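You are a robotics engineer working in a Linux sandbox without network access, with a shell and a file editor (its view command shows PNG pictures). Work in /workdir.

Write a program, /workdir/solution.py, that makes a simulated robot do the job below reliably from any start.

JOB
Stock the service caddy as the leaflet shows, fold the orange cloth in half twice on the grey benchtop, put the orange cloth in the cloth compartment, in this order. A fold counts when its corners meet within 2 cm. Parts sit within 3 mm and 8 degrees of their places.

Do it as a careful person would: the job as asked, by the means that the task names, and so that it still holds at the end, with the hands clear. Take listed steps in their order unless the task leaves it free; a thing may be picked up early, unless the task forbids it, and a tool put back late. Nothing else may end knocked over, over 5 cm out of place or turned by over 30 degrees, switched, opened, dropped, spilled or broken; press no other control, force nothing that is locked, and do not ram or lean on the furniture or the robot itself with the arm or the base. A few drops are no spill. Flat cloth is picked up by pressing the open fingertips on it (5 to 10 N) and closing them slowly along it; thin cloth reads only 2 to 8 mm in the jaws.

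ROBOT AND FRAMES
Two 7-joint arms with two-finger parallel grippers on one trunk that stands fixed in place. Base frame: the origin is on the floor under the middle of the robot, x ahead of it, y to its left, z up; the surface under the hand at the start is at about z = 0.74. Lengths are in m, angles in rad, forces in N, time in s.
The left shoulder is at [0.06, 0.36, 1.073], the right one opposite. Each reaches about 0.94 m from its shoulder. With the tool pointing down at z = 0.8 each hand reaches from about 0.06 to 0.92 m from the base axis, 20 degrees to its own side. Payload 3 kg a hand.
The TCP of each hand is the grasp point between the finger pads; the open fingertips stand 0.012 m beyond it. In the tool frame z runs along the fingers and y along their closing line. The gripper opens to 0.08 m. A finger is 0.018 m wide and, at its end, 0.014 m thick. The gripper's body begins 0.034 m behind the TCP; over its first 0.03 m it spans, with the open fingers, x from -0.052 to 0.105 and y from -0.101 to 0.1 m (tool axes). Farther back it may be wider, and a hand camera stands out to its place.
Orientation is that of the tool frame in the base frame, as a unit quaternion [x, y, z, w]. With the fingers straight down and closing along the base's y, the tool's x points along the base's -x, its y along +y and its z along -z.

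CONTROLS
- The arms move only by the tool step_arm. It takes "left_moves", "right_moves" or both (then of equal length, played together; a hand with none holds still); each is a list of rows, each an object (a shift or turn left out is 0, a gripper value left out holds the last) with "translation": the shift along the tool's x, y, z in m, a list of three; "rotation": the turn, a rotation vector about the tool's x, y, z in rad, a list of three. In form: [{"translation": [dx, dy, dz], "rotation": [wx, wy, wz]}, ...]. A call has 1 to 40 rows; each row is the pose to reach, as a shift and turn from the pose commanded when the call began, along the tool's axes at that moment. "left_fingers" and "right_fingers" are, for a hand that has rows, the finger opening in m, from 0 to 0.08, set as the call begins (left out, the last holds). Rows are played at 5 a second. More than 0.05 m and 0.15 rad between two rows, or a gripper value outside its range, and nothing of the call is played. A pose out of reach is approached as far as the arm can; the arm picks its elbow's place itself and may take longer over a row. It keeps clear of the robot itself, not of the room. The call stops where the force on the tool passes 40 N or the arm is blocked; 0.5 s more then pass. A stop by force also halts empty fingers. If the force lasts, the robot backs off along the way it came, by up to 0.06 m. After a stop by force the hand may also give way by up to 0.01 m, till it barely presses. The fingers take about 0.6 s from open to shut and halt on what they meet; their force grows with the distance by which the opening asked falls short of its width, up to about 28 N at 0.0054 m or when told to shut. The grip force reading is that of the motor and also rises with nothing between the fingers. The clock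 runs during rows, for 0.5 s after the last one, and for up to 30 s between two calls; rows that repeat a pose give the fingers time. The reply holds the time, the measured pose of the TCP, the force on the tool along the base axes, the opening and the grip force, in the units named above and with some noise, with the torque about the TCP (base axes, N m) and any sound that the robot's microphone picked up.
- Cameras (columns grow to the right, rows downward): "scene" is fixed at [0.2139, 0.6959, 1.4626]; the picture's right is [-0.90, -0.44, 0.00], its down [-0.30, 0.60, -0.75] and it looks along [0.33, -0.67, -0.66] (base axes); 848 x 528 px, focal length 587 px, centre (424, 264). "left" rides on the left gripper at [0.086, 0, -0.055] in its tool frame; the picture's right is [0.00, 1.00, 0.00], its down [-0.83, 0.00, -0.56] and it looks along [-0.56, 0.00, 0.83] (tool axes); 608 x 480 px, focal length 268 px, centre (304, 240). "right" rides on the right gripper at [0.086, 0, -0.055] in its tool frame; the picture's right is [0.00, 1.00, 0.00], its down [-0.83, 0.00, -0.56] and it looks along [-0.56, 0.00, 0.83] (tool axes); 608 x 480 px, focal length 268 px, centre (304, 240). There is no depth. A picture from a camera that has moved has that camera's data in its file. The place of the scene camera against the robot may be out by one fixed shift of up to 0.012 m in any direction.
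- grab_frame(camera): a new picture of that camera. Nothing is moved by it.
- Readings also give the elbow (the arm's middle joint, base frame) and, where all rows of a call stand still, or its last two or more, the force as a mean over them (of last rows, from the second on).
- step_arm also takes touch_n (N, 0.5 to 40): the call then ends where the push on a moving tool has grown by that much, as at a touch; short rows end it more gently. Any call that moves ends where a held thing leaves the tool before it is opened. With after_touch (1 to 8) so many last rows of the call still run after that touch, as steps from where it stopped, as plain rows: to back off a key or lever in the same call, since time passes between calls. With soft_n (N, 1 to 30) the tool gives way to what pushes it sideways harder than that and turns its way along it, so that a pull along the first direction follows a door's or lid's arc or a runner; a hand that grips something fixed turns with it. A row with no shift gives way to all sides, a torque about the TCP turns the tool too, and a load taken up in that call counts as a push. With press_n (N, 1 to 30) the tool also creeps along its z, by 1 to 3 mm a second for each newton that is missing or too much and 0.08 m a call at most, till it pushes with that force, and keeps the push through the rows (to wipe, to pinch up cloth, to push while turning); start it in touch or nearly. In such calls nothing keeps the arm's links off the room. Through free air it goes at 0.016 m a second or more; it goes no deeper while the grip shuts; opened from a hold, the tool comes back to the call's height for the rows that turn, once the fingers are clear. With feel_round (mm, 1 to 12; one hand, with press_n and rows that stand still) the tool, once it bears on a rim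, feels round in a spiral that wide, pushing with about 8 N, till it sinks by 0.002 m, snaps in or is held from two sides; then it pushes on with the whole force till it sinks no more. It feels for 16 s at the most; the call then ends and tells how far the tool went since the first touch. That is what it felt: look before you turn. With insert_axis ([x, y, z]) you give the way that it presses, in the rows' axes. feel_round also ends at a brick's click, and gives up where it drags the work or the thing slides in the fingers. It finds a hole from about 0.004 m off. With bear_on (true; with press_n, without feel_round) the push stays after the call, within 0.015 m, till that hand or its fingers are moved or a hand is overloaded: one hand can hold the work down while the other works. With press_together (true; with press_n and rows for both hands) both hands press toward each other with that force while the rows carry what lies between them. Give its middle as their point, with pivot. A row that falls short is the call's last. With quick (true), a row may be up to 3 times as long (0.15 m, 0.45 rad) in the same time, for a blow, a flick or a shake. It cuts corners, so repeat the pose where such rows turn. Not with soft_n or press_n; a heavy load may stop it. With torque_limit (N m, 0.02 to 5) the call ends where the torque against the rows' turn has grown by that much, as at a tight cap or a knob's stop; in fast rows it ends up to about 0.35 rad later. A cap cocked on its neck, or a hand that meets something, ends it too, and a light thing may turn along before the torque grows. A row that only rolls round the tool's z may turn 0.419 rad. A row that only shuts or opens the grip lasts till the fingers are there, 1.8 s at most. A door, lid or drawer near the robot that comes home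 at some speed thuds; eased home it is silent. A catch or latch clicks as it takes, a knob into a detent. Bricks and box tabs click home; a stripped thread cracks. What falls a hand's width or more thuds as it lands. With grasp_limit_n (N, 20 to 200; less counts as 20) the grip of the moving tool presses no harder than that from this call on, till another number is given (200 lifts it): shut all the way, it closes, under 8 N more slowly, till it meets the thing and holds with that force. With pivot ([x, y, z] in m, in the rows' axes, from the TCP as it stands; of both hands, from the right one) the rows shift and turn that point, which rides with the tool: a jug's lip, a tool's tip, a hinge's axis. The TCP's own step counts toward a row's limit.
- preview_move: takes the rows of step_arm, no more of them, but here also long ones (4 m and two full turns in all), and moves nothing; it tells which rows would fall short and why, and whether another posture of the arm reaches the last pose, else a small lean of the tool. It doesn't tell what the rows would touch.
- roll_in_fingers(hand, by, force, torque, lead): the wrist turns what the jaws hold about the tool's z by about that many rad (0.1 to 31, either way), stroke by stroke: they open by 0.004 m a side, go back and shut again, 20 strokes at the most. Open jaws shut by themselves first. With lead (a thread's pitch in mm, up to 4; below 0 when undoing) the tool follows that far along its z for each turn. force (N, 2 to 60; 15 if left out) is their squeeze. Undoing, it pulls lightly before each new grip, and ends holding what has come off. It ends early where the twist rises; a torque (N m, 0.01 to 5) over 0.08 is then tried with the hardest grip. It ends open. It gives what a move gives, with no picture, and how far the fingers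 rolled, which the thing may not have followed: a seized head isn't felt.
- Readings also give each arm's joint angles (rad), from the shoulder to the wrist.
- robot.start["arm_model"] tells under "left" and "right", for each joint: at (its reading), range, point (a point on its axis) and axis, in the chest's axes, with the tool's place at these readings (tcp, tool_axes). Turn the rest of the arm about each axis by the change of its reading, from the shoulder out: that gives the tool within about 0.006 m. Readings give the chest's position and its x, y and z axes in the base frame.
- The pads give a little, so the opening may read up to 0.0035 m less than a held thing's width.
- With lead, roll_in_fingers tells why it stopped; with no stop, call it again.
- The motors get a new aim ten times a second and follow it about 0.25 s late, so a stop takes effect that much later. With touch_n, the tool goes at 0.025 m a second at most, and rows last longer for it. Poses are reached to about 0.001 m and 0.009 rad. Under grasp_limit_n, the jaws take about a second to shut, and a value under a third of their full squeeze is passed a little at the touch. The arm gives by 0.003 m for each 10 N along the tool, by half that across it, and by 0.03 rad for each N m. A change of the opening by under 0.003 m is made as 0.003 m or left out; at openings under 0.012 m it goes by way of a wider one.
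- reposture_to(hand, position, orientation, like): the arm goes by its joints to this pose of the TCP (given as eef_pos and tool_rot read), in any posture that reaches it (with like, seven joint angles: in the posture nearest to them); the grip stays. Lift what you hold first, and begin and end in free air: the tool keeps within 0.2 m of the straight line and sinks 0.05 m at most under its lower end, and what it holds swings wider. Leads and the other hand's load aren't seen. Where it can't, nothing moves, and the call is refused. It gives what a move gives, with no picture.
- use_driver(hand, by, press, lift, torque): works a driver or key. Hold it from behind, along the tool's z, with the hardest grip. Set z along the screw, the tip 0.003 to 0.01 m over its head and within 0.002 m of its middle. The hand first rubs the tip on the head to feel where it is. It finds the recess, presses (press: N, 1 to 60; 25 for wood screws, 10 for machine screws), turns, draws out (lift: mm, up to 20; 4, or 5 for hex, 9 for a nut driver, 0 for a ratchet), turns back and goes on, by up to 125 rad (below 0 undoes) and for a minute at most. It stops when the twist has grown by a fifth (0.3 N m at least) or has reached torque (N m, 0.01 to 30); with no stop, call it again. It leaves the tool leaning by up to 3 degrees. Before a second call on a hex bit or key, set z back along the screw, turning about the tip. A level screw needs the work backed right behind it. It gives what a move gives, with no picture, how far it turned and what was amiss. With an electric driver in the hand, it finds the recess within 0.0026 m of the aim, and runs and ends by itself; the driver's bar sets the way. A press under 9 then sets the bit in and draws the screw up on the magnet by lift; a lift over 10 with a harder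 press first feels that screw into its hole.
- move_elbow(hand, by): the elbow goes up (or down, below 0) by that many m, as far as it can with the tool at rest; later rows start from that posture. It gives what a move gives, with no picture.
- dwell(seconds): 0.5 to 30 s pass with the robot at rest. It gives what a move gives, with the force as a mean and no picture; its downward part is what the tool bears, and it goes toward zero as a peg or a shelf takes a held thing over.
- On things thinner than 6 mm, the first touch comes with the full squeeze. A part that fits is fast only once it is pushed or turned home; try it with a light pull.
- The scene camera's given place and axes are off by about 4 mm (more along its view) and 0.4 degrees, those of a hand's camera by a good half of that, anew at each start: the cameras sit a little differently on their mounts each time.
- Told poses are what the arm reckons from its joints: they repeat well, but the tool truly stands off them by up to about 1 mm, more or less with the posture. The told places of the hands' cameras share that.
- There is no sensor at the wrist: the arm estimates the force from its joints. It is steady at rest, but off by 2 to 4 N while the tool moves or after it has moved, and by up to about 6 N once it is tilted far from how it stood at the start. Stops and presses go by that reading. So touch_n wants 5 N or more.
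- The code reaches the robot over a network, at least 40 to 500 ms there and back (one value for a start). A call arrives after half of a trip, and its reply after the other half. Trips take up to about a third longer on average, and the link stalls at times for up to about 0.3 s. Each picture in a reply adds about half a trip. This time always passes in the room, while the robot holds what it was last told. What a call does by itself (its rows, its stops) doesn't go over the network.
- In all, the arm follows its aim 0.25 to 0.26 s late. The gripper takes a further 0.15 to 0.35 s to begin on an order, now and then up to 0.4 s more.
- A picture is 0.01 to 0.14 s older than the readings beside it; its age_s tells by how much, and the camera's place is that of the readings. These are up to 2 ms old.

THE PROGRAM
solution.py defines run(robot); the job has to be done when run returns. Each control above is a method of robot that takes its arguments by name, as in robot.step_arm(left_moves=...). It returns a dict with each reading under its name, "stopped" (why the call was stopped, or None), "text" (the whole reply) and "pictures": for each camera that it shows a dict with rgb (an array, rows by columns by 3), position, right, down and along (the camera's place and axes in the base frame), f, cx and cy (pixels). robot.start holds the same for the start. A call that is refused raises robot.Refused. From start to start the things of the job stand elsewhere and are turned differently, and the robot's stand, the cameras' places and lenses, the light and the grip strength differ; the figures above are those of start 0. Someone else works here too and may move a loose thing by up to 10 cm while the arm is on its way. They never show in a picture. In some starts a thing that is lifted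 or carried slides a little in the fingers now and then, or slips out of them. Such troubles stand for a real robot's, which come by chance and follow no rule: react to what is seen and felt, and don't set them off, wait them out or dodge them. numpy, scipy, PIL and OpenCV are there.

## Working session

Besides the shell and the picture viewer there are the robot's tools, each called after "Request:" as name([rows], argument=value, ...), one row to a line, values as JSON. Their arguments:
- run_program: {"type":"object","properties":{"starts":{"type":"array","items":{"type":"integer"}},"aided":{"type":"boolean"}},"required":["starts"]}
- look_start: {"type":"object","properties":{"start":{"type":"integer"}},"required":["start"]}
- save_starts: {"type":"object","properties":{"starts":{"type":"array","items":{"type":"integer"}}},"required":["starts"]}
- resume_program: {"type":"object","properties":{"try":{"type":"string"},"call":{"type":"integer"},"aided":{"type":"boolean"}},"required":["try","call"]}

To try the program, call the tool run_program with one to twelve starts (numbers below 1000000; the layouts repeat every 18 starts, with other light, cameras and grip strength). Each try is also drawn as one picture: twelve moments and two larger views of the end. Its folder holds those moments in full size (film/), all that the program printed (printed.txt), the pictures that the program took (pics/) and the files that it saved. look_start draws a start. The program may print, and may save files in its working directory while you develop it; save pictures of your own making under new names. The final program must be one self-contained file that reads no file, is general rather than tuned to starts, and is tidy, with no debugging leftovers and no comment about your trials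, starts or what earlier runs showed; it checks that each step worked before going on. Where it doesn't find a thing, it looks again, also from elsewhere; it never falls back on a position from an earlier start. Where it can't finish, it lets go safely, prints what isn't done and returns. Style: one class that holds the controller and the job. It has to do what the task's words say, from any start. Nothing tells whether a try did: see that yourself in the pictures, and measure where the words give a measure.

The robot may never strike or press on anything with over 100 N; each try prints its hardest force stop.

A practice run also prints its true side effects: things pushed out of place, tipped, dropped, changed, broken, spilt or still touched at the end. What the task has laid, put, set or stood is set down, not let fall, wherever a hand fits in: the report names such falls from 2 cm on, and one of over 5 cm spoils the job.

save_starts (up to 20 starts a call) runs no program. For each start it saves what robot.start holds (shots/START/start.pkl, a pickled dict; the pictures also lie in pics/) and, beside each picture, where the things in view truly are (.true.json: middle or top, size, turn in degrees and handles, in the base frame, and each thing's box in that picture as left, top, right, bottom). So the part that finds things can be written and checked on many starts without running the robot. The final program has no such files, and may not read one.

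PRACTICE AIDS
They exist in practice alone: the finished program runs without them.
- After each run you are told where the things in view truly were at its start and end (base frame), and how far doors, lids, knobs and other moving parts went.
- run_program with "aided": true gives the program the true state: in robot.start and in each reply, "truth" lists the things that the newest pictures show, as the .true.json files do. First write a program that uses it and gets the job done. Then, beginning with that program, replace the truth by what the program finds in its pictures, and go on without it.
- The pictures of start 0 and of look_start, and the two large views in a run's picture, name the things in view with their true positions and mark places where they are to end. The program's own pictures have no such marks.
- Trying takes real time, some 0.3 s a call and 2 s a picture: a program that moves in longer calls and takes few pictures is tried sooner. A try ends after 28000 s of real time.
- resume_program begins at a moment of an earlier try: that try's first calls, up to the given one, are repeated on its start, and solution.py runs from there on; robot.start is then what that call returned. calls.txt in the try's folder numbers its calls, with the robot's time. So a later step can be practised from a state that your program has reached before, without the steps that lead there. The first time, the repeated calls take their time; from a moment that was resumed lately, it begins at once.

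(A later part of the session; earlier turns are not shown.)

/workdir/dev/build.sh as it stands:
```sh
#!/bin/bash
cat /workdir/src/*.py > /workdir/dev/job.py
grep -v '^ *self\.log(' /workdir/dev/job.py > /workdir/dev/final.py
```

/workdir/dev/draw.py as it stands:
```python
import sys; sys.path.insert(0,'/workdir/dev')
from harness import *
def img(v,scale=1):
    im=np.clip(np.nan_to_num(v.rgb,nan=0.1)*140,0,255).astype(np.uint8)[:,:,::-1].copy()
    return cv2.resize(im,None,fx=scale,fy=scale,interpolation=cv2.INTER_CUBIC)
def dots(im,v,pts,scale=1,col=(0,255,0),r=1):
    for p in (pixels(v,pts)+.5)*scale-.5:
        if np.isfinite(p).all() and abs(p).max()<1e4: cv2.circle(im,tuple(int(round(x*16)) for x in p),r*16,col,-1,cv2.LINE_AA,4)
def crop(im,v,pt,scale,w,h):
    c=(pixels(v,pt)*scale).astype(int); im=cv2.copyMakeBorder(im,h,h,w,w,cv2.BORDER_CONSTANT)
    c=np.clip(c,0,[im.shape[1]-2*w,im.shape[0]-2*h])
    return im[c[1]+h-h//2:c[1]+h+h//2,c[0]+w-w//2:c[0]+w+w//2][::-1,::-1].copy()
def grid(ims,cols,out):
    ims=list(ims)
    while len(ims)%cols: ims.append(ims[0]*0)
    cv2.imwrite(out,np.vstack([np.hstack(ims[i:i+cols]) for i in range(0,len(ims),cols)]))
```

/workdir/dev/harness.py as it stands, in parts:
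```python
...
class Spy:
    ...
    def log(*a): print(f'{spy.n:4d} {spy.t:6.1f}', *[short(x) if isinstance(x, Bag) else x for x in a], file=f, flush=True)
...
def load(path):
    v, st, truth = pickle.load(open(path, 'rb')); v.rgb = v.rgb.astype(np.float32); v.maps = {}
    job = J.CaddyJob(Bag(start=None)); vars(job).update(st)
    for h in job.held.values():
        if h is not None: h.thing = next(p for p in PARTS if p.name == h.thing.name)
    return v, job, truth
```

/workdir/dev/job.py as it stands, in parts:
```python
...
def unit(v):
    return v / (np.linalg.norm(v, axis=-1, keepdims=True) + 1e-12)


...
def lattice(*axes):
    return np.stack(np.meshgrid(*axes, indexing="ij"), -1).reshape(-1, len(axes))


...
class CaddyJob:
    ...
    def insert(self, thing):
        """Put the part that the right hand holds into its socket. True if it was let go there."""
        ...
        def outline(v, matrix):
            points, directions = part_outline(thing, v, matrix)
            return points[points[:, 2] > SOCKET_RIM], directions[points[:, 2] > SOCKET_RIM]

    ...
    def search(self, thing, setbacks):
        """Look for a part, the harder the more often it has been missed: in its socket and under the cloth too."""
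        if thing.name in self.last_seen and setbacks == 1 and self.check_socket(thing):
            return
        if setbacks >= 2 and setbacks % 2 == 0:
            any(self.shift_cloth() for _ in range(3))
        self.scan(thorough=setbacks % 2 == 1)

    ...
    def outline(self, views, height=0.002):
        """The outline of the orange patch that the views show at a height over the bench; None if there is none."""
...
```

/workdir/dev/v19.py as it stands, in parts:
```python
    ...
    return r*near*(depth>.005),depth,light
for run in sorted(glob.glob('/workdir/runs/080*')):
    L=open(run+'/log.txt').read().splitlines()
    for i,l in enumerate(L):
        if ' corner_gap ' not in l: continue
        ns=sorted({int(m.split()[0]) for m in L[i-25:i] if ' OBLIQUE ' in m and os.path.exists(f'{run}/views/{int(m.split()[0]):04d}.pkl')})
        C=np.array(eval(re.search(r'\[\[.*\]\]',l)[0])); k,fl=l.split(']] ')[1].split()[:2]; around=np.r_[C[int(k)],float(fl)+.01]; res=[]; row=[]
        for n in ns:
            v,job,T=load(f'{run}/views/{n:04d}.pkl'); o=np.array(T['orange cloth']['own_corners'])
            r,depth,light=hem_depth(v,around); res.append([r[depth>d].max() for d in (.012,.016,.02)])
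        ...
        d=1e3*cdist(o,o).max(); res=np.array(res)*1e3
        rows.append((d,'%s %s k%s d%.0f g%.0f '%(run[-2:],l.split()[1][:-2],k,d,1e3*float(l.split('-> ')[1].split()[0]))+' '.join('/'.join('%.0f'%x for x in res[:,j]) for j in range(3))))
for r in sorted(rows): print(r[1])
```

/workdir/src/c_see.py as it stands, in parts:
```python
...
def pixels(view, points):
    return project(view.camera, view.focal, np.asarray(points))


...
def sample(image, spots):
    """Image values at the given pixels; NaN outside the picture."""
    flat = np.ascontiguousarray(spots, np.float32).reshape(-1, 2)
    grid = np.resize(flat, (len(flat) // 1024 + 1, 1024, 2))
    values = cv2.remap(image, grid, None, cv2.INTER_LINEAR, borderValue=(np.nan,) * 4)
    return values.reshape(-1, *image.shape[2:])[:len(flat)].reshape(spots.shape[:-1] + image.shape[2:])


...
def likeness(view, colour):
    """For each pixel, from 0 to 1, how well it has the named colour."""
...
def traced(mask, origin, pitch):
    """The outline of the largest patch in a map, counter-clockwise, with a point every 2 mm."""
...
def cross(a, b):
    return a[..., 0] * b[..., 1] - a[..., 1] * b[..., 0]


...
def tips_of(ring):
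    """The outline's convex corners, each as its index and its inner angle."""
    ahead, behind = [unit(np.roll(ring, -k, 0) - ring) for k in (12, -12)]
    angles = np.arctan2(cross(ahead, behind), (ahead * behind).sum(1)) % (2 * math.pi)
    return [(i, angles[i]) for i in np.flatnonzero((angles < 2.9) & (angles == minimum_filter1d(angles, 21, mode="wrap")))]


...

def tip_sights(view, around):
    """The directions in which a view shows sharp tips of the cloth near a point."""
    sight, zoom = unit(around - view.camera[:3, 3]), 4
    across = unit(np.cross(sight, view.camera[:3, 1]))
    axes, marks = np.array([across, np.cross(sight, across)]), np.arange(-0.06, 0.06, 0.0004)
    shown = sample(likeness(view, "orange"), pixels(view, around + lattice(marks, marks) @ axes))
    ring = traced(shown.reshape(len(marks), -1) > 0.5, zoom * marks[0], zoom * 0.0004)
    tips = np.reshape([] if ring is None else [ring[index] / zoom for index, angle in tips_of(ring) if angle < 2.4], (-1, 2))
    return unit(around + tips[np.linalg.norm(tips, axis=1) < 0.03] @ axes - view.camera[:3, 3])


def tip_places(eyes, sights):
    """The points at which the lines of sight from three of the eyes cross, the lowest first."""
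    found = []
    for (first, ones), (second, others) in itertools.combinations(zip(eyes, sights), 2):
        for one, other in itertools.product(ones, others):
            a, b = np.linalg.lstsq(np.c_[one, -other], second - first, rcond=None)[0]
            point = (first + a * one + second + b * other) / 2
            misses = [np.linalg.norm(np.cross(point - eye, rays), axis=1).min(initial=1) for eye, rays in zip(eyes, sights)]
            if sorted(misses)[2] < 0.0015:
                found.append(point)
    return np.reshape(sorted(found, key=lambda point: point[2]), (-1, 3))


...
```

```bash
cd /workdir; cat src/d_ctrl.py
```

```text
class CaddyJob:
    """The controller of the two arms and the job that it does."""

    def __init__(self, robot):
        self.robot = robot
        self.reading = robot.start
        self.mount = {hand: np.eye(4) for hand in HANDS}
        self.grey = {}
        self.table = BENCH_HEIGHT
        self.bench = self.caddy = self.leaflet = None
        self.places, self.last_seen, self.refuted, self.barred = {}, {}, [], []
        self.mishap = False
        self.stocked = set()
        self.held = {hand: None for hand in HANDS}
        self.heap, self.cloth_views = np.zeros((0, 3)), []
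        self.chance = np.random.default_rng(0)

    # ------------------------------------------------------------ moving

    def tool(self, hand):
        turn = Rotation.from_quat(self.reading[hand + "_tool_rot"]).as_rotvec()
        return place(self.reading[hand + "_eef_pos"], turn)

    def pose(self, hand):
        return tool_pose(hand, self.tool(hand))

    def opening(self, hand):
        return self.reading[hand + "_grip_width"]

    def rows(self, hand, poses):
        back = np.linalg.inv(self.tool(hand))
        steps = [back @ tool_place(pose) for pose in poses]
        return [{"translation": m[:3, 3].tolist(), "rotation": Rotation.from_matrix(m[:3, :3]).as_rotvec().tolist()}
                for m in steps]

    def tracks(self, ways, step):
        """For each hand, poses no more than a step apart that lead through its list."""
        tracks = {hand: [self.pose(hand)] for hand in ways}
        for goals in zip(*ways.values()):
            count = max(steps_between(tracks[hand][-1], goal, step) for hand, goal in zip(ways, goals))
            for hand, goal in zip(ways, goals):
                tracks[hand] += list(np.linspace(tracks[hand][-1], goal, count + 1)[1:])
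        return {hand: track[1:] for hand, track in tracks.items()}

    def move(self, ways, step=0.04, grips=None, **options):
        """Take each hand through its list of poses, together. False if something stopped them."""
        options.update({hand + "_fingers": float(width) for hand, width in (grips or {}).items()})
        tracks, setbacks = self.tracks(ways, step), 0
        while any(tracks.values()):
            count = 20 if any(abs(t[:40][-1][3] - t[0][3]) > 2.6 for t in tracks.values()) else 40
            moves = {hand + "_moves": self.rows(hand, track[:count]) for hand, track in tracks.items()}
            self.reading = self.robot.step_arm(**moves, **options)
            short = re.search(r"out of reach.*?row (\d+)", self.reading["text"])
            if self.reading["stopped"] or short and setbacks == 3:
                return False
            if short:
                setbacks += 1
                for hand in tracks:
                    self.raise_elbow(hand)
                tracks = self.tracks({hand: track[int(short[1]):] or track[-1:] for hand, track in tracks.items()}, step)
            else:
                tracks = {hand: track[count:] for hand, track in tracks.items()}
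                if any(t and np.linalg.norm((t[0] - self.pose(hand))[:3]) > 0.048 for hand, t in tracks.items()):
                    return False
        return True

    def raise_elbow(self, hand):
        with contextlib.suppress(self.robot.Refused):
            self.reading = self.robot.move_elbow(hand=hand, by=0.2)

    def grip(self, widths, rows=5, **options):
        options.update({hand + "_fingers": float(width) for hand, width in widths.items()})
        self.reading = self.robot.step_arm(**{hand + "_moves": [{}] * rows for hand in widths}, **options)

    def near(self, hand, pose, tolerance=0.004):
        gap = np.linalg.inv(self.tool(hand)) @ tool_place(pose)
        return np.linalg.norm(gap[:3, 3]) < tolerance and Rotation.from_matrix(gap[:3, :3]).magnitude() < 10 * tolerance

    def room(self, points, target=None):
        """How far each point is from the leaflet, the wall and the parts other than a target."""
        gaps = [leaflet_distance(self.leaflet, points), WALL - carry(np.linalg.inv(self.bench), points)[:, 0]]
        if target is not None:
            gaps.append(caddy_distance(self.caddy, points))
        for thing in PARTS:
            if thing.name in self.places and thing is not target:
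                gaps += [solid_distance(shape, self.places[thing.name], points) for shape in thing.solids]
        return np.min(gaps, axis=0)

    def clearance(self, hand, poses, opening, target=None, lenient=False):
        """The least gap between the arm and the room over these poses; -1 if one is out of reach."""
        tips = np.vstack(fingers(opening, np.vstack([PAD, KNUCKLE])))
        if self.held[hand] is not None:
            tips = np.vstack([tips, carry(self.held[hand].matrix, self.held[hand].thing.points[::3])])
        points, radii, lowest = [], [], np.inf
        for pose in poses:
            reached, balls = arm_shape(hand, pose)
            if not reached and not lenient:
                return -1.0
            matrix = tool_place(pose)
            body = carry(matrix, HAND_BODY)
            points += [carry(matrix, tips), body, balls[:, :3]]
            radii += [np.zeros(len(tips) + len(body)), balls[:, 3]]
            lowest = min(lowest, body[:, 2].min(), (balls[:, 2] - balls[:, 3]).min())
        return min((self.room(np.vstack(points), target) - np.concatenate(radii)).min(), lowest - self.table)

    def routes(self, hand, start, goal):
        """Lists of poses to pass between two poses, the plainest first."""
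        def raised(pose, z):
            return shifted(pose, UP * max(0.0, z - pose[2]))

        def drawn_back(pose, x):
            return shifted(pose, [min(0.0, x - pose[0]), 0, 0])

        cruise = self.table + 0.095 + (self.held[hand].thing.hold if self.held[hand] else 0.005)
        for z in (cruise, cruise + 0.06):
            a, b = raised(start, z), raised(goal, z)
            yield from ([a, b], [a, np.r_[a[:3], b[3:]], b], [a, np.r_[b[:3], a[3:]], b])
            for x in self.leaflet[0, 3] - np.array([0.0, 0.06, 0.12]):
                yield [a, drawn_back(a, x), drawn_back(b, x), b]
            middle = np.array([self.leaflet[0, 3] - 0.14, SIDE[hand] * 0.06, z])
            yield [a, np.r_[middle, a[3:]], np.r_[middle, a[3], 0, 0], np.r_[middle, b[3], 0, 0], np.r_[middle, b[3:]], b]
        yield [raised(start, self.table + 0.35), raised(goal, self.table + 0.35)]

    def travel(self, hand, goal, opening=None):
        """Go to a pose in free air, round the leaflet and over everything else."""
        start, width = self.pose(hand), max(self.opening(hand), opening or 0)
        wanted = min(0.015, self.clearance(hand, [start, goal], width, lenient=True) - 0.001)
        best, best_route = -np.inf, None
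        for route in self.routes(hand, start, goal):
            corners = [start] + route + [goal]
            poses = np.vstack([np.linspace(a, b, steps_between(a, b, 0.02, 0.2) + 1)[1:]
                               for a, b in zip(corners, corners[1:])])
            gap = self.clearance(hand, poses, width, lenient=True)
            merit = min(0.0, gap - wanted) - 0.002 * sum(not arm_shape(hand, pose)[0] for pose in poses)
            if merit > best and gap > min(wanted, 0.003) - 0.002:
                best, best_route = merit, route
            if best == 0:
                break
        if best_route is None:
            return False
        arrived = self.move({hand: best_route + [goal]}, grips=None if opening is None else {hand: opening})
        if arrived and not self.near(hand, goal) and self.near(hand, goal, 0.03):
            self.move({hand: [goal, goal]})
        return self.near(hand, goal, 0.008)

    def parking(self, hand):
        return pose_at((0.38, 0.47 if hand == "left" else self.bench[1, 3] - 0.42, self.table + 0.26))

    def park(self, hand):
        if not self.near(hand, self.parking(hand), 0.03):
            self.travel(hand, self.parking(hand))

    # ------------------------------------------------------------ looking

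    def look(self, hand):
        """A picture from a hand, with the benchtop's colour as 1 and the hand itself blanked."""
        shot = self.robot.grab_frame(camera=hand)["pictures"][hand]
        told = place(shot["position"])
        told[:3, :3] = Rotation.from_matrix(np.c_[shot["right"], shot["down"], shot["along"]]).as_matrix()
        view = Bag(hand=hand, told=told, camera=told @ self.mount[hand], maps={},
                   focal=np.array([shot["f"], shot["cx"] - 0.5, shot["cy"] - 0.5]),
                   rgb=cv2.GaussianBlur(shot["rgb"].astype(np.float32), (0, 0), 0.6))
        own = [points for shape in (PAD, np.vstack([PAD[PAD[:, 2] < 0], KNUCKLE]))
               for points in fingers(self.opening(hand), shape)]
        view = without(view, [carry(self.tool(hand), points) for points in own])
        view.rgb[425:] = np.nan
        if self.bench is None:
            spots = block((0.42, -0.24, self.table), (0.55, 0.16, self.table), 0.01)
        else:
            spots = carry(self.bench, block((-0.27, -0.16, 0), (0.27, 0.4, 0), 0.01))
            spots = spots[leaflet_distance(self.leaflet, spots) > 0.02]
        tones = sample(view.rgb, pixels(view, spots))
        tones = tones[np.isfinite(tones[:, 0])]
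        tones = tones[np.ptp(tones, axis=1) < 0.3 * tones.max(1, initial=0)]
        if hand in self.grey:
            relative = tones / self.grey[hand]
            tones = tones[(np.ptp(relative, axis=1) < 0.12 * relative.max(1, initial=0)) & (relative[:, 1] > 0.5)]
        if len(tones) > 40:
            self.grey[hand] = np.median(tones, axis=0)
        view.rgb /= self.grey.get(hand, np.nanmedian(view.rgb[::8, ::8], axis=(0, 1)))
        return view

    def find_caddy(self, view, around, span, turn):
        """The caddy's place within a span and turn of the given one, and the share of its rims met."""
        points, directions = socket_outline()
        rims, holes = [(points + inset * np.cross(UP, directions))[::3] for inset in (0.0018, 0.009)]

        def light_on_dark(v):
            light = np.nan_to_num(v.rgb.mean(2), nan=1.0)
            floor = cv2.morphologyEx(light, cv2.MORPH_OPEN, np.ones((11, 11)))
            return cv2.GaussianBlur((light - floor) * ramp(floor, 0.8, 0.55), (0, 0), 1.0) + 0 * v.rgb[..., 0]

        origins = around[:3, 3] + block((-span, -span, 0), (span, span, 0), 0.003)
        yaws = heading(around[:2, 0]) + np.linspace(-turn, turn, 2 * round(turn / 0.05) + 1)
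        rough, = sweep([view], light_on_dark, rims, holes, origins, yaws)
        return refine([view], rough, socket_outline, (0.005, 0.005, 0.005, 0, 0, 0.03), (4, 3, 2), True)

    def find_leaflet(self, views):
        points, directions = leaflet_outline()
        normal = unit(np.array([-LEAFLET_TOP[1], 0, LEAFLET_TOP[0]]))
        inside, outside = [(points + inset * np.cross(normal, directions))[::2] for inset in (0.005, -0.007)]

        def paper(v):
            warmth = np.clip(6 * np.log((v.rgb[..., 0] + 0.1) / (v.rgb[..., 2] + 0.1)), -0.2, 0.4)
            light = v.rgb[..., 1].clip(0, 1.6)
            return cv2.GaussianBlur(0.2 + warmth * ramp(light, 0.5, 0.9) + 0.4 * light, (0, 0), 1.0)

        origins = lattice(np.arange(0.48, 0.9, 0.006), np.arange(-0.32, 0.15, 0.006), [self.table])
        guesses = sweep(views, paper, inside, outside, origins, np.arange(-0.12, 0.13, 0.03), 4)
        views = [Bag(**{**vars(view), "rgb": np.dstack([paper(view)] * 3)}) for view in views]
        return max((refine(views, guess, leaflet_outline, (0.01, 0.01, 0, 0, 0, 0.03), (9, 5, 3, 2), True)
                    for guess in guesses), key=lambda fit: fit[1])

    def find_bench(self, views):
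        points, directions = bench_outline()
        inward = np.cross(UP, directions)
        expected = np.r_[carry(self.caddy, [0.0875, 0.278, 0])[:2], self.table]

        def coolness(v):
            return 4 * np.log((v.rgb[..., 2] + 0.1) / (v.rgb[..., 0] + 0.1)) + v.rgb[..., 1]

        origins = expected + block((-0.1, -0.1, 0), (0.1, 0.1, 0), 0.004)
        rough, = sweep(views, coolness, points + 0.004 * inward, points - 0.004 * inward, origins,
                       [heading(self.caddy[:2, 0])])
        return refine(views, rough, bench_outline, (0.005, 0.005, 0, 0, 0, 0.01), (4, 2), True)

    def calibrate(self, hand, views, with_caddy):
        """Find how the camera sits on its mount, and with it the caddy, from views of the sockets."""
        mount, caddy, points = self.mount[hand], self.caddy, socket_outline()[0][::6]
        spread = np.r_[0.002, 0.002, 0.003, [0.002] * 3, np.array([0.005, 0.005, 0.001, 0.02]) * (with_caddy or 1e-3)]
        seen = [pixels(view, carry(self.find_caddy(view, caddy, 0.024, 0)[0], points)) for view in views]

        def arrange(state, view):
            return (view.told @ mount @ place(state[:3], state[3:6]),
                    place(state[6:9]) @ caddy @ place((0, 0, 0), state[9]))

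        def misses(scaled):
            setups = [arrange(scaled * spread, view) for view in views]
            return np.r_[np.ravel([project(camera, view.focal, carry(matrix, points)) - spots
                                   for (camera, matrix), view, spots in zip(setups, views, seen)]), scaled]

        start = least_squares(misses, np.zeros(len(spread)), loss="soft_l1").x * spread
        state, share = fit_edges(views, arrange, socket_outline, spread, (4, 3, 2, 2), True, start)
        if share > 0.55:
            self.mount[hand] = mount @ place(state[:3], state[3:6])
            self.caddy = arrange(state, views[0])[1]
            self.table = self.bench[2, 3] = self.leaflet[2, 3] = self.caddy[2, 3]
        return share

    def survey(self):
        """Find the caddy, the leaflet and the bench, and calibrate both hand cameras."""
        self.move({hand: [np.r_[self.pose(hand)[:2], 1.1, self.pose(hand)[3:]]] for hand in HANDS})
        for aside in (0, -0.07, 0.06):
            views = []
            for x, pitch in ((0.44, -0.3), (0.5, 0.4), (0.58, -0.15)):
                self.move({hand: [pose_at((x, SIDE[hand] * 0.26 - 0.08 + aside, 1.1), 0, pitch)] for hand in HANDS})
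                views += [self.look(hand) for hand in HANDS]
            self.caddy, caddy_share = self.find_caddy(views[-1], place((0.53, -0.42, self.table)), 0.2, 0.15)
            leaflet, leaflet_share = self.find_leaflet(views)
            bench, bench_share = self.find_bench(views)
            if min(caddy_share, leaflet_share, bench_share) > 0.4:
                break
        else:
            raise RuntimeError("the caddy, the leaflet or the bench cannot be made out")
        self.leaflet, self.bench, self.caddy[2, 3] = leaflet, bench, self.table
        self.park("left")
        sockets = carry(self.caddy, [0.097, 0, SOCKET_RIM])
        for hand, stands in (("right", ((0.2, 0, -0.35), (0.2, 0, 0.25), (0.19, 1.57, 0.1), (0.19, 2.3, -0.3))),
                             ("left", ((0.3, -1.1, 0.5), (0.24, -1.1, 0.5)))):
            views = []
            for distance, yaw, pitch in stands:
                poses = [viewing(sockets, distance + more, yaw, pitch) for more in np.arange(0, 0.3, 0.02)]
                pose = next((p for p in poses if self.clearance(hand, [p], 0.08) > 0.02), None)
                if pose is not None and self.travel(hand, pose):
                    views.append(self.look(hand))
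            if self.calibrate(hand, views, hand == "right") <= 0.55 and hand == "right":
                raise RuntimeError("the sockets cannot be measured")
            if hand == "right":
                self.park(hand)
```

```bash
cd /workdir; cp -r src /tmp/src_bak_082; python3 - <<'E'
import re
p='src/c_see.py'; s=open(p).read()
old=s[s.index('def tip_sights'):s.index('def tip_places')]
new='''def facing(view, around):
    """Two axes of the plane through a point that is square to the line of sight."""
    sight = unit(around - view.camera[:3, 3])
    across = unit(np.cross(sight, view.camera[:3, 1]))
    return np.array([across, np.cross(sight, across)])


def inner_edge(view, around):
    """The contrast of the strongest edge that a view shows near a point, well inside the cloth's outline."""
    marks = np.arange(-0.08, 0.08, 0.0005)
    spots = pixels(view, around + lattice(marks, marks) @ facing(view, around)).reshape(len(marks), -1, 2)
    beside = sample(likeness(view, "orange"), spots) < 0.5
    depth = cv2.distanceTransform((~beside).astype(np.uint8), cv2.DIST_L2, 5) * 0.0005
    light = np.log(sample(view.rgb, spots)[..., :2].sum(2) + 0.01)
    slope = np.hypot(*np.gradient(cv2.GaussianBlur(light, (0, 0), 1.5) - cv2.GaussianBlur(light, (0, 0), 4)))
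    return np.nan_to_num(slope)[(depth > 0.02) & (np.hypot(*np.meshgrid(marks, marks)) < 0.05)].max(initial=0)


def tip_sights(view, around):
    """The directions in which a view shows sharp tips of the cloth near a point."""
    axes, marks, zoom = facing(view, around), np.arange(-0.06, 0.06, 0.0004), 4
    shown = sample(likeness(view, "orange"), pixels(view, around + lattice(marks, marks) @ axes))
    ring = traced(shown.reshape(len(marks), -1) > 0.5, zoom * marks[0], zoom * 0.0004)
    tips = np.reshape([] if ring is None else [ring[index] / zoom for index, angle in tips_of(ring) if angle < 2.4], (-1, 2))
    return unit(around + tips[np.linalg.norm(tips, axis=1) < 0.03] @ axes - view.camera[:3, 3])


'''
s=s.replace(old,new); open(p,'w').write(s)
E
sh dev/build.sh
cat > dev/v20.py <<'E'
import sys; sys.path.insert(0,'/workdir/dev')
from draw import *
import glob,re
rows=[]
def med(view,around):
    marks = np.arange(-0.08, 0.08, 0.0005)
    spots = pixels(view, around + lattice(marks, marks) @ facing(view, around)).reshape(len(marks), -1, 2)
    beside = sample(likeness(view, "orange"), spots) < 0.5
    depth = cv2.distanceTransform((~beside).astype(np.uint8), cv2.DIST_L2, 5) * 0.0005
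    light = np.log(sample(view.rgb, spots)[..., :2].sum(2) + 0.01)
    slope = np.hypot(*np.gradient(cv2.GaussianBlur(light, (0, 0), 1.5) - cv2.GaussianBlur(light, (0, 0), 4)))
    x=slope[(depth > 0.02) & (np.hypot(*np.meshgrid(marks, marks)) < 0.05)]
    return np.nanmedian(x) if len(x) else 0
for run in sorted(glob.glob('/workdir/runs/080*')):
    L=open(run+'/log.txt').read().splitlines()
    for i,l in enumerate(L):
        if ' corner_gap ' not in l: continue
        ns=sorted({int(m.split()[0]) for m in L[i-25:i] if ' OBLIQUE ' in m and os.path.exists(f'{run}/views/{int(m.split()[0]):04d}.pkl')})
        q=[m.split('#q')[1] for m in L[i-40:i] if '#q' in m][-1]
        C=np.array(eval(re.search(r'\[\[.*\]\]',l)[0])); k,fl=l.split(']] ')[1].split()[:2]; around=np.r_[C[int(k)],float(fl)+.01]; res=[]; m=[]
        for n in ns:
            v,job,T=load(f'{run}/views/{n:04d}.pkl'); o=np.array(T['orange cloth']['own_corners'])
            res.append(inner_edge(v,around)); m.append(med(v,around))
        d=1e3*cdist(o,o).max()
        rows.append((d,'%s %s k%s d%.0f g%.0f '%(run[-2:],l.split()[1][:-2],k,d,1e3*float(l.split('-> ')[1].split()[0]))+'/'.join('%.0f'%(1e3*x) for x in res)+' med %.1f'%(1e3*np.median(m))+q.replace(' ','')))
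for r in sorted(rows): print(r[1])
E
python3 dev/v20.py
```

```text
88 1598 k1 d7 g4 11/12/10/12 med 4.2[0.6,0.0,0.0,0.3,0.3,0.1]
88 912 k2 d9 g4 10/11/11/10 med 3.6[0.3,0.0,0.1,0.2,0.0,0.2]
81 681 k1 d11 g14 14/17/15/19 med 5.3[0.4,0.5,0.2,0.0,0.4,0.1]
88 1516 k2 d11 g8 11/12/14/14 med 4.1[0.4,0.0,0.0,0.1,0.1,0.2]
78 1291 k2 d12 g8 8/7/9/10 med 2.9[0.5,0.0,0.1,0.0,0.1,0.2]
89 1128 k2 d12 g14 10/11/13/12 med 3.3[0.4,0.0,0.2,0.5,0.1,0.1]
78 1375 k1 d12 g5 8/10/11/10 med 3.0[0.4,0.0,0.0,0.3,0.1,0.1]
79 749 k1 d12 g16 14/16/15/17 med 5.0[0.7,0.6,0.2,0.1,0.7,0.2]
78 1792 k1 d13 g10 10/16/10/10 med 3.0[0.3,0.3,0.0,0.0,0.3,0.3]
78 1708 k2 d13 g6 7/7/9/10 med 2.9[0.3,0.1,0.1,0.0,0.2,0.2]
79 656 k2 d13 g13 13/12/16/17 med 4.3[0.3,0.0,0.3,0.0,0.2,0.2]
83 1480 k1 d14 g11 9/0/10/11 med nan[0.5,0.2,0.1,0.2,0.2,0.1]
80 1414 k2 d15 g17 9/9/9/12 med 3.1[0.3,0.0,0.4,0.0,0.3,0.2]
89 1214 k1 d16 g18 14/10/11/12 med 3.4[0.8,0.1,0.2,0.2,0.3,0.2]
89 596 k2 d16 g13 10/10/10/10 med 3.1[0.5,0.3,0.0,0.1,0.1,0.3]
83 537 k2 d17 g10 7/7/8/9 med 2.5[0.2,0.1,0.0,0.0,0.3,0.4]
80 1509 k1 d18 g20 15/14/12/13 med 4.1[0.3,0.6,0.1,0.1,0.5,0.1]
81 593 k2 d19 g8 15/11/15/15 med 4.4[0.2,0.3,0.4,0.1,0.6,0.1]
89 679 k1 d19 g12 10/10/11/11 med 3.3[0.7,0.3,0.3,0.1,0.3,0.2]
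88 993 k1 d19 g21 13/10/12/12 med 3.7[0.3,1.1,0.2,0.1,0.8,0.1]
80 984 k2 d20 g16 9/9/10/13 med 3.4[0.2,0.3,0.2,0.2,0.1,0.2]
77 1661 k1 d21 g1 17/12/24/27 med 4.5[0.2,0.0,0.0,0.3,0.3,0.4]
76 972 k2 d22 g15 8/8/10/11 med 3.2[0.4,0.3,0.4,0.5,0.3,0.3]
76 523 k2 d22 g4 9/8/10/12 med 3.0[0.4,0.2,0.3,0.4,0.1,0.2]
85 1202 k2 d23 g16 11/12/13/14 med 4.0[0.2,0.0,0.3,0.0,0.7,0.2]
77 1575 k2 d33 g3 66/29/48/46 med 3.9[0.2,0.0,0.1,0.1,0.2,0.7]
85 1298 k1 d43 g19 11/12/12/12 med 3.9[0.6,0.4,0.7,0.4,1.0,0.3]
83 1394 k2 d47 g20 7/8/10/10 med 2.7[0.5,0.3,0.2,0.5,0.1,0.1]/workdir/dev/v20.py:13: RuntimeWarning: All-NaN slice encountered
  return np.nanmedian(x) if len(x) else 0
```

```bash
cd /workdir; cat src/e_parts.py
```

```text
    # ------------------------------------------------------------ finding the parts

    def in_sight(self, view, point):
        return leaflet_distance(self.leaflet, np.linspace(point, view.camera[:3, 3], 30)).min() > 0.004

    def colour_fit(self, thing, views, matrix, shifts=np.zeros((1, 3))):
        """The part's score over the views that have it in sight, for each shift of its place."""
        middle = carry(matrix, telling(thing, matrix).points.mean(0))
        scores = [part_scores(thing, view, matrix, shifts) for view in views if self.in_sight(view, middle)]
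        scores = np.reshape(scores, (-1, len(shifts)))
        return np.nansum(scores, 0) / (np.isfinite(scores).sum(0) + 0.1)

    def doubt(self, thing, spots):
        """What counts against finding the part at each spot: far from where it was, or seen empty."""
        def distance(point):
            return np.linalg.norm((spots - point)[..., :2], axis=-1)

        far = 0.5 * np.clip(distance(self.last_seen[thing.name]) - 0.1, 0, 0.5) if thing.name in self.last_seen else 0
        return far + sum(0.15 * (distance(point) < 0.035) for name, point in self.refuted if name == thing.name)

    def guesses(self, thing, views, spots, ways):
        """The few places among these spots and postures at which the part's colours fit best."""
        key = telling(thing, ways[0])
        coloured = [cv2.dilate(np.nan_to_num(likeness(view, key.colour)), np.ones((5, 5))) for view in views]
        found = []
        for posture in ways:
            middle = carry(posture, UP * (0.2 * key.bottom + 0.8 * key.top))
            hits = [np.nan_to_num(sample(image, pixels(view, spots + middle))) for view, image in zip(views, coloured)]
            left = spots[np.max(hits, axis=0) > 0.5]
            while len(left):
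                close = np.abs(left - left[0]).max(1) < 0.05
                group, left = left[close], left[~close]
                scores = self.colour_fit(thing, views, place(group.mean(0)) @ posture, group - group.mean(0))
                scores -= self.doubt(thing, group)
                found += [(scores[i], place(group[i]) @ posture) for i in np.argsort(-scores)[:40] if scores[i] > 0.1]
        return distinct(found, 5, 0.006)

    def locate(self, thing, views, spots, expected=None):
        """The place that suits the part's colours and edges best; None if none does.

        With an expected place the views are close ones. After a mishap the part may have fallen.
        """
        best, best_place, close = 1.0, None, expected is not None
        for fallen in (False, True)[:1 + self.mishap]:
            spread = (0.002, 0.002, 0.002 * fallen, 0, 0, 0 if thing.round and not fallen else 0.25)
            guesses = self.guesses(thing, views, spots, postures(thing, fallen, math.pi / (12 if close else 8)))
            if close and lies(expected) == fallen:
                guesses.append(expected if fallen else place(np.r_[expected[:2, 3], spots[0, 2]], heading(expected[:2, 0])))
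            for guess in guesses:
                matrix, share = refine(views, guess, lambda v, m: part_outline(thing, v, m), spread,
                                       (6, 4, 2.5, 1.5) if close else (2, 1.5))
                colours = self.colour_fit(thing, views, matrix)[0]
                merit = colours + share - 0.08 * fallen - (0 if close else self.doubt(thing, matrix[:3, 3]))
                if colours > (0.1 if close and share > 0.85 else 0.25) and merit > best:
                    best, best_place = merit, matrix
                if best > 1.7:
                    return best_place
        return best_place

    def bench_spots(self, pitch):
        half = np.r_[BENCH_SIZE, 0] / 2 + [0.004, 0.004, 0]
        spots = carry(self.bench, block(-half, half, pitch))
        return spots[np.minimum(caddy_distance(self.caddy, spots), leaflet_distance(self.leaflet, spots)) > 0.005]

    def on_support(self, spots):
        """The spots at the level of what bears a part there: the bench, the compartment's floor or the rims."""
        local = carry(np.linalg.inv(self.caddy), spots)
        inside = (np.abs(local[:, :2]) < np.array(CADDY_SIZE[:2]) / 2).all(1)
        level = np.where(local[:, 0] < COMPARTMENT_MIDDLE[0] + COMPARTMENT_SIZE / 2, CADDY_FLOOR, SOCKET_RIM)
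        return np.c_[spots[:, :2], self.table + inside * level]

    def edge_distance(self, points):
        """How far inside the free edges of the benchtop the points are."""
        local = carry(np.linalg.inv(self.bench), points)
        return np.minimum(local[..., 0] + BENCH_SIZE[0] / 2, BENCH_SIZE[1] / 2 - local[..., 1])

    def cloth_distance(self, points):
        return np.linalg.norm(points[:, None, :2] - self.heap[None, :, :2], axis=2).min(1, initial=1)

    def cloth_spots(self, views, z):
        """The spots over the bench at which every view that has them shows the cloth."""
        spots = self.bench_spots(0.006) + UP * z
        shown = np.stack([sample(likeness(view, "orange"), pixels(view, spots)) for view in views], 1)
        spots = spots[np.nan_to_num(mean_seen(shown, 0)) > 0.75]
        for matrix in self.places.values():
            spots = spots[np.linalg.norm((spots - matrix[:3, 3])[:, :2], axis=1) > 0.02]
        return spots

    def view_from(self, hand, poses):
        """A picture from the first of these poses that the hand can take up; None if there is none."""
        pose = next((p for p in poses if self.clearance(hand, [p], 0.08) > 0.015), None)
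        if pose is None:
            return None
        self.park(OTHER[hand])
        return self.look(hand) if self.travel(hand, pose, 0.08) else None

    def scan(self, thorough=False):
        """Look over the bench for the parts that are not stocked yet, and for the cloth."""
        stands = [("left", -0.2, 0.0), ("left", -0.15, 0.27), ("left", 0.02, 0.36)]
        if thorough:
            stands += [("left", 0.15, 0.36), ("right", -0.03, 0.05), ("right", -0.12, -0.2), ("right", 0.1, -0.28)]
        views = []
        for hand, *spot in stands:
            poses = [viewing(carry(self.bench, np.r_[spot, 0]), 0.36, 0, pitch) for pitch in (-0.2, 0, 0.2)]
            views += filter(None, [self.view_from(hand, poses)])
        spots = self.bench_spots(0.003)
        if thorough:
            rims = carry(self.caddy, block((0.04, -0.095, 0), (0.155, 0.095, 0), 0.003))
            spots, self.mishap = self.on_support(np.vstack([spots, rims])), True
        for thing in PARTS:
            if thing.name not in self.stocked:
                self.note(thing, self.locate(thing, views, spots))
        self.heap = self.cloth_spots(views, 0.015)

    def note(self, thing, matrix):
        self.places.pop(thing.name, None)
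        if matrix is not None:
            self.places[thing.name] = matrix
            self.last_seen.setdefault(thing.name, matrix[:3, 3])

    def measure(self, thing, view):
        """Bring the part's place up to date from a close view. False if it is not near there."""
        expected = self.places[thing.name]
        middle, = self.on_support(carry(expected, UP[None] * thing.height / 2))
        for span in (0.014, 0.11):
            matrix = self.locate(thing, [view], middle + block((-span, -span, 0), (span, span, 0), 0.002), expected)
            if matrix is not None:
                break
        else:
            self.refuted.append((thing.name, middle))
        if matrix is not None and matrix[:3, 2] @ expected[:3, 2] < -0.7 and not thing.bottle:
            matrix = end_for_end(thing, matrix)
        self.note(thing, matrix)
        return matrix is not None

    def inspect(self, thing):
        """Look at a fallen part from its sides till it is clear which end is its top."""
        lead = 0.0
        for turn, hand in itertools.product((1.57, -1.57, 0.8, -0.8, 2.4, -2.4), ("right", "left")):
            matrix = self.places[thing.name]
            poses = [viewing(carry(matrix, UP * thing.height / 2), distance, heading(matrix[:2, 2]) + turn, pitch)
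                     for distance in (0.17, 0.22) for pitch in (0.1, -0.2)]
            view = self.view_from(hand, [tool_pose(hand, tool_place(pose)) for pose in poses])
            if view is None:
                continue
            if not self.measure(thing, view) or not lies(self.places[thing.name]) or thing.bottle:
                return
            matrix = self.places[thing.name]
            lead += top_sign(thing, view, matrix) - top_sign(thing, view, end_for_end(thing, matrix))
            if lead < 0:
                self.places[thing.name], lead = end_for_end(thing, matrix), -lead
            if lead > 0.6:
                return

    # ------------------------------------------------------------ moving the parts

    def hover(self, thing, grasp):
        return backed(grasp, thing.height - thing.hold + FINGERTIP + 0.015 + 0.02 * (grasp[2] < self.table + 0.03))

    def hold_point(self, thing, matrix, hold):
        point = carry(matrix, UP * hold)
        return np.r_[point[:2], max(point[2], carry(matrix, thing.points)[:, 2].min() + 0.017, self.table + 0.017)]

    def grasps(self, thing, hand, matrix, onward, cramped=False):
        """Ways to take a part. An onward one suits its socket, or stands it up.

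        Where it is cramped, the hand may come askew, and take a fallen part anywhere, also by its ends.
        """
        natural = 0.6 * heading(matrix[:3, 3] - SHOULDER[hand])
        pitches = (0,) if onward else (0, 0.2, 0.4, 0.6, -0.2, -0.4, -0.7, -1.0)
        skews = lattice(*[np.linspace(-0.3, 0.3, 5)] * 2) if cramped else np.zeros((1, 2))
        if lies(matrix):
            yaws, pitches = heading(-matrix[:2, 2]) + np.arange(2 - onward) * math.pi, (RIGHTING,) if onward else pitches
        elif thing.round:
            yaws = natural + np.arange(24) * math.pi / 12
        else:
            yaws = heading(matrix[:2, 1]) + np.arange(0, 4, 1 + onward) * math.pi / 2
        holds = [(thing.hold, yaw) for yaw in yaws]
        if cramped and lies(matrix):
            holds += [(hold, yaw + turn) for hold, turn in ((0.012, 0), (thing.height / 2, math.pi / 2)) for yaw in yaws]
        found = []
        for (hold, yaw), pitch, skew in itertools.product(holds, pitches, skews):
            point = self.hold_point(thing, matrix, hold)
            width = np.ptp(carry(matrix, thing.points) @ tool_place(pose_at(point, yaw))[:3, 1])
            pose = tool_pose(hand, tool_place(pose_at(point, yaw + skew[0], pitch, skew[1])))
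            slant = np.abs(skew).sum()
            for margin in (0.008, 0.004):
                opening = width + 2 * margin + 0.025 * slant
                tips = carry(tool_place(pose), np.vstack(fingers(opening, PAD)))
                if opening > 0.083 or tips[:, 2].min() < self.table + 0.001:
                    continue
                opening = min(opening, 0.08)
                gap = self.clearance(hand, [pose, self.hover(thing, pose)], opening, thing)
                cost = (0.25 * abs(pose[3] - natural) + 60 * max(0, 0.012 - self.cloth_distance(tips).min())
                        + 100 * (0.008 - margin) + 3 * slant + 1.5 * (not onward)
                        + 3 * sum((np.abs(pose - other) < [0.01] * 3 + [0.15] * 3).all() for other in self.barred))
                if not (onward and lies(matrix)):
                    cost += 2 * abs(pitch) + 150 * max(0, 0.014 - gap)
                if gap > (0.004 if onward else 0.001):
                    found.append(Bag(hand=hand, pose=pose, hold=hold, opening=opening, width=width, cost=cost,
                                     slant=slant, inserts=onward and not lies(matrix)))
                if gap > 0.012 or gap < -0.004:
                    break
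        return found

    def onward_grasps(self, thing, matrix):
        return [grasp for hand in (HANDS if lies(matrix) else ["right"]) for grasp in self.grasps(thing, hand, matrix, True)]

    def choose_grasp(self, thing):
        matrix = self.places[thing.name]
        options = self.onward_grasps(thing, matrix)
        if all(grasp.cost > 1.5 for grasp in options):
            options += [grasp for hand in HANDS for grasp in self.grasps(thing, hand, matrix, False)]
        if all(grasp.cost > 5 for grasp in options):
            options += [grasp for hand in HANDS for grasp in self.grasps(thing, hand, matrix, False, True)]
        return min(options, key=lambda grasp: grasp.cost, default=None)

    def approach(self, thing):
        """Hover over a part till a close look bears out its place. Returns the grasp, or None."""
        for _ in range(4):
            grasp, expected = self.choose_grasp(thing), self.places[thing.name]
            if grasp is None:
                return None
            self.park(OTHER[grasp.hand])
            if not (self.travel(grasp.hand, self.hover(thing, grasp.pose), grasp.opening)
                    and self.measure(thing, self.look(grasp.hand))):
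                return None
            matrix = self.places[thing.name]
            if lies(matrix) and not lies(expected):
                return None
            axis = 2 if lies(matrix) else 0
            turn = wrap(heading(matrix[:2, axis]) - heading(expected[:2, axis]), 0, math.pi)
            turn *= lies(matrix) or not thing.round
            pose = pose_at(self.hold_point(thing, matrix, grasp.hold), grasp.pose[3] + turn, *grasp.pose[4:])
            width = np.ptp(carry(matrix, thing.points) @ tool_place(pose)[:3, 1])
            if (np.linalg.norm((pose - grasp.pose)[:3]) < 0.008 and abs(turn) < 0.25
                    and abs(width - grasp.width) < 0.002 + 0.06 * grasp.slant
                    and self.clearance(grasp.hand, [pose], grasp.opening, thing) > 0.001):
                grasp.pose = pose
                return grasp
        return None

    def pick(self, thing):
        """Take a part from the bench. Returns the grasp, or None if the part is not in the hand."""
        grasp = self.approach(thing)
        if grasp is None:
            return None
        hand, hover = grasp.hand, self.hover(thing, grasp.pose)
        self.move({hand: [hover, backed(hover, -0.01)]}, step=0.01)
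        self.move({hand: [grasp.pose]}, step=0.005, touch_n=10)
        if self.near(hand, grasp.pose):
            self.grip({hand: 0})
            if abs(self.opening(hand) + 0.001 - grasp.width) < 0.003 + 0.03 * grasp.slant:
                matrix = self.places.pop(thing.name)
                self.held[hand] = Bag(thing=thing, matrix=squared(thing, np.linalg.inv(self.tool(hand)) @ matrix),
                                      up=matrix[2, :3], width=self.opening(hand), opening=grasp.opening)
                self.draw_in(hand)
                return grasp
            self.grip({hand: grasp.opening})
        else:
            self.barred.append(grasp.pose)
        self.move({hand: [hover]}, step=0.02)
        return None

    def draw_in(self, hand):
        """Bring a part that was taken near an edge of the bench inward, so that it is not carried over the floor."""
        held, start = self.held[hand], shifted(self.pose(hand), UP * 0.015)
        shifts = block((-0.02, -0.12, 0), (0.12, 0.02, 0), 0.02)
        gain = np.minimum(self.edge_distance(start[:3] + shifts), 0.13) - self.edge_distance(start[:3])
        merit = gain - 0.3 * np.linalg.norm(shifts, axis=1)
        for shift in shifts[[i for i in np.argsort(-merit) if merit[i] > 0.01]]:
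            poses = np.linspace(start, shifted(start, shift), 9)
            if (self.clearance(hand, poses[2:], held.width, held.thing) > 0.008
                    and self.cloth_distance(poses[1:]).min() > min(0.03, self.cloth_distance(poses[:1])[0] - 0.002)):
                self.move({hand: [start, poses[-1]]}, step=0.02)
                return

    def still_held(self, hand):
        """Whether the hand still has its part, if only by the cap."""
        held = self.held[hand]
        if held is not None and self.opening(hand) < 0.004:
            self.last_seen[held.thing.name] = self.pose(hand)[:3]
            self.held[hand], self.mishap = None, True
        elif held is not None and self.opening(hand) < held.width - 0.005:
            slide = held.thing.body.top + FINGERTIP - np.linalg.inv(held.matrix)[2, 3]
            held.matrix, held.width = held.matrix @ place(-UP * slide), self.opening(hand)
        return self.held[hand] is not None

    def measure_held(self, hand, view, askew=False):
        """Bring up to date how far the held part has slid down the fingers, or also askew."""
        held, tool = self.held[hand], self.tool(hand)
        thing, matrix = held.thing, tool @ held.matrix
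        down = -UP @ tool[:3, :3]
        slides = np.arange(-0.004, 0.024, 0.0015)[:, None] * down
        if askew:
            slides = (slides + np.arange(-0.009, 0.01, 0.0015)[:, None, None] * np.cross(down, [0, 1, 0])).reshape(-1, 3)
        best, start = -np.inf, matrix
        for lean in np.arange(-3 * askew, 3 * askew + 1) / 10:
            leaning = tool @ place((0, 0, 0), (0, lean, 0)) @ held.matrix
            scores = np.nan_to_num(part_scores(thing, view, leaning, slides @ tool[:3, :3].T))
            scores -= 4 * np.linalg.norm(slides, axis=1) + 0.3 * abs(lean)
            if scores.max() > best:
                best, start = scores.max(), place(tool[:3, :3] @ slides[scores.argmax()]) @ leaning
        spread = (0.002, 0.0005, 0.003, 0, 0.05, 0.01) if askew else (0, 0.0005, 0.003, 0, 0, 0.01)
        fits = [refine([view], guess, lambda v, m: part_outline(thing, v, m), spread, (6, 4, 2.5, 1.5), axes=tool)
                for guess in (matrix, start)]
        matrix, share = max(fits, key=lambda fit: fit[1])
        if share < 0.45 and not askew:
            return self.measure_held(hand, view, True)
        if share > 0.45:
            held.matrix = np.linalg.inv(tool) @ matrix
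        return share

    def setting(self, hand, point, yaw, upright=True):
        """The tool pose with this yaw that has the held part on the point, upright or else as it was taken."""
        held = self.held[hand]
        up = held.matrix[:3, :3] @ (UP if upright else held.up)
        pose = pose_at((0, 0, 0), yaw, -math.atan2(up[0], -up[2]))
        matrix = tool_place(pose) @ held.matrix
        return shifted(pose, point - np.r_[matrix[:2, 3], carry(matrix, held.thing.points)[:, 2].min()])

    def let_go(self, hand, opening):
        """Open the fingers round a part that rests, and draw them off it."""
        held, pose = self.held[hand], self.pose(hand)
        self.places[held.thing.name] = self.tool(hand) @ held.matrix
        self.last_seen[held.thing.name] = pose[:3]
        self.grip({hand: opening})
        self.held[hand] = None
        self.move({hand: [self.hover(held.thing, pose)]}, step=0.015)

    def free_spot(self, hand):
        """A spot, a yaw and whether upright: how to put the held part down so that it can be taken onward."""
        held = self.held[hand]
        spots = self.bench_spots(0.02)
        gaps = np.min([self.room(spots + UP * 0.03), leaflet_distance(self.leaflet, spots) - 0.03,
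                       self.cloth_distance(spots), 0.7 * self.edge_distance(spots),
                       carry(np.linalg.inv(self.caddy), spots)[:, 1] - CADDY_SIZE[1] / 2], axis=0)
        stretch = np.max([np.linalg.norm((spots - SHOULDER[h])[:, :2], axis=1) for h in (hand, "right")], axis=0)
        merit = np.minimum(gaps, 0.075) - 0.05 * stretch - np.maximum(0, stretch - 0.72)
        spots = spots[[i for i in np.argsort(-merit) if gaps[i] > 0.03]]
        fallback = None
        for upright in (True, False):
            if upright and (abs(held.matrix[1, 2]) > 0.5 or not -1.25 < self.setting(hand, spots[0], 0)[4] < 0.85):
                continue
            for spot, turn in itertools.product(spots[:150], sorted(np.arange(-10, 11) * 0.3, key=abs)):
                pose = self.setting(hand, spot, 0.6 * heading(spot - SHOULDER[hand]) + turn, upright)
                poses = [pose, shifted(pose, UP * 0.1), self.hover(held.thing, pose)]
                if self.clearance(hand, poses, held.opening, held.thing) > (0.01 if upright else 0.003):
                    fallback = fallback or (spot, pose[3], upright)
                    if self.onward_grasps(held.thing, tool_place(pose) @ held.matrix):
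                        return spot, pose[3], upright
        return fallback

    def set_aside(self, hand):
        """Put the held part down on a free spot of the bench."""
        where = self.free_spot(hand)
        if where is None or not self.travel(hand, shifted(self.setting(hand, *where), UP * 0.03)) and self.still_held(hand):
            raise RuntimeError(f"no place can be reached for the {self.held[hand].thing.name}")
        if self.still_held(hand):
            self.measure_held(hand, self.look(hand))
            pose = self.setting(hand, *where)
            self.move({hand: [shifted(pose, UP * 0.008)]}, step=0.015)
            self.move({hand: [shifted(pose, UP * -0.001)]}, step=0.003, touch_n=6)
        if self.still_held(hand):
            self.let_go(hand, self.held[hand].opening)

    def socket(self, thing, caddy):
        return caddy @ place(np.r_[thing.socket, CADDY_FLOOR])

    def socket_yaw(self, thing):
        """The yaw of the right hand that has the most room at the part's socket."""
        held, goal = self.held["right"], self.socket(thing, self.caddy)
        if thing.round:
            yaws = np.arange(-3, 9) * math.pi / 8
        else:
            skew = heading((tool_place(pose_at((0, 0, 0))) @ held.matrix)[:2, 0])
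            yaws = wrap(heading(goal[:2, 0]) - skew, math.pi / 2, math.pi) + np.array([0, -math.pi])

        def merit(yaw):
            pose = self.setting("right", goal[:3, 3], yaw)
            gap = self.clearance("right", [pose, shifted(pose, UP * 0.025)], held.width + 0.009)
            return min(gap, 0.009) - 0.001 * abs(yaw - math.pi / 2)

        return max(yaws, key=merit)

    def find_sockets(self, view, hidden=()):
        """The caddy's place as this view shows it. A caddy that has been moved is noted anew."""
        bodies = [carry(self.places[p.name], p.points) for p in PARTS if p.name in self.stocked]
        seen, share = refine([without(view, bodies + list(hidden))], self.caddy, socket_outline,
                             (0.001, 0.001, 0.0003, 0, 0, 0.002), (5, 3, 1.5), True)
        if share < 0.55:
            found, found_share = self.find_caddy(without(view, hidden), self.caddy, 0.11, 0.3)
            seen = place(np.r_[found[:2, 3], self.table], heading(found[:2, 0])) if found_share > 0.55 else self.caddy
        if np.abs(seen - self.caddy).max() > 0.004:
            self.caddy = seen
            self.places.update({p.name: self.socket(p, seen) for p in PARTS if p.name in self.stocked})
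        return seen

    def insert(self, thing):
        """Put the part that the right hand holds into its socket. True if it was let go there."""
        hand, depth = "right", SOCKET_RIM - CADDY_FLOOR
        tries = 0
        for _ in range(6):
            yaw = self.socket_yaw(thing)
            above = shifted(self.setting(hand, self.socket(thing, self.caddy)[:3, 3], yaw), UP * (depth + 0.03))
            if self.near(hand, above, 0.03):
                self.move({hand: [above]}, step=0.015)
            else:
                self.travel(hand, above)
            if not self.still_held(hand) or tries == 2:
                break
            view = self.look(hand)
            self.measure_held(hand, view, askew=tries > 0)
            caddy = self.find_sockets(view, [carry(self.tool(hand) @ self.held[hand].matrix, thing.points)])
            home = self.setting(hand, self.socket(thing, caddy)[:3, 3], self.socket_yaw(thing))
            if not self.near(hand, shifted(home, UP * (depth + 0.03)), 0.03):
                continue
            tries += 1
            self.move({hand: [shifted(home, UP * (depth + 0.028))]}, step=0.015)
            self.move({hand: [shifted(home, UP * -0.001)]}, step=0.004, touch_n=9)
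            if not self.still_held(hand):
                break
            if self.pose(hand)[2] < home[2] + 0.008:
                self.let_go(hand, self.held[hand].width + 0.009)
                return True
            self.move({hand: [shifted(self.pose(hand), UP * 0.015)]}, step=0.01)
        if self.still_held(hand):
            self.set_aside(hand)
        return False

    def seated(self, thing, view):
        """Whether the view shows the part home in its socket; it then counts as stocked."""
        def outline(v, matrix):
            points, directions = part_outline(thing, v, matrix)
            return points[points[:, 2] > SOCKET_RIM], directions[points[:, 2] > SOCKET_RIM]

        goal = self.socket(thing, self.find_sockets(view, [carry(self.socket(thing, self.caddy), thing.points)]))
        (matrix, share), (_, on_rim) = [refine([view], place(UP * z) @ goal, outline, (0.001, 0.001, 0.001, 0, 0, 0), (4, 2, 1.5))
                                        for z in (0, SOCKET_RIM - CADDY_FLOOR)]
        coloured = thing.key.colour == "black" or part_scores(thing, view, matrix, np.zeros((1, 3)))[0] > 0.15
        if coloured and share > max(0.45, on_rim) and np.linalg.norm(matrix[:3, 3] - goal[:3, 3]) < 0.004:
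            self.places[thing.name] = self.socket(thing, self.caddy)
            self.stocked.add(thing.name)
        return thing.name in self.stocked

    def search(self, thing, setbacks):
        """Look for a part, the harder the more often it has been missed: in its socket and under the cloth too."""
        if thing.name in self.last_seen and setbacks == 1 and self.check_socket(thing):
            return
        if setbacks >= 2 and setbacks % 2 == 0:
            any(self.shift_cloth() for _ in range(3))
        self.scan(thorough=setbacks % 2 == 1)

    def check_socket(self, thing):
        """Whether a look from above shows the part in its socket."""
        goal = self.socket(thing, self.caddy)
        view = self.view_from("right", [viewing(goal[:3, 3] + UP * 0.03, distance, 1.2, 0.1) for distance in (0.17, 0.2, 0.25)])
        return view is not None and self.seated(thing, view)

    def stock(self, thing):
        setbacks = 0
        for _ in range(14):
            if thing.name not in self.places:
                self.search(thing, setbacks)
                setbacks += 1
            if thing.name in self.places and lies(self.places[thing.name]):
                self.inspect(thing)
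            if thing.name in self.places and thing.name not in self.stocked:
                grasp = self.pick(thing)
                if grasp is None:
                    self.note(thing, None)
                    self.mishap = True
                elif not grasp.inserts:
                    self.set_aside(grasp.hand)
                elif self.insert(thing):
                    self.seated(thing, self.look("right"))
            if thing.name in self.stocked:
                return
            if setbacks > 7:
                break
        raise RuntimeError(f"the {thing.name} could not be stocked")
```

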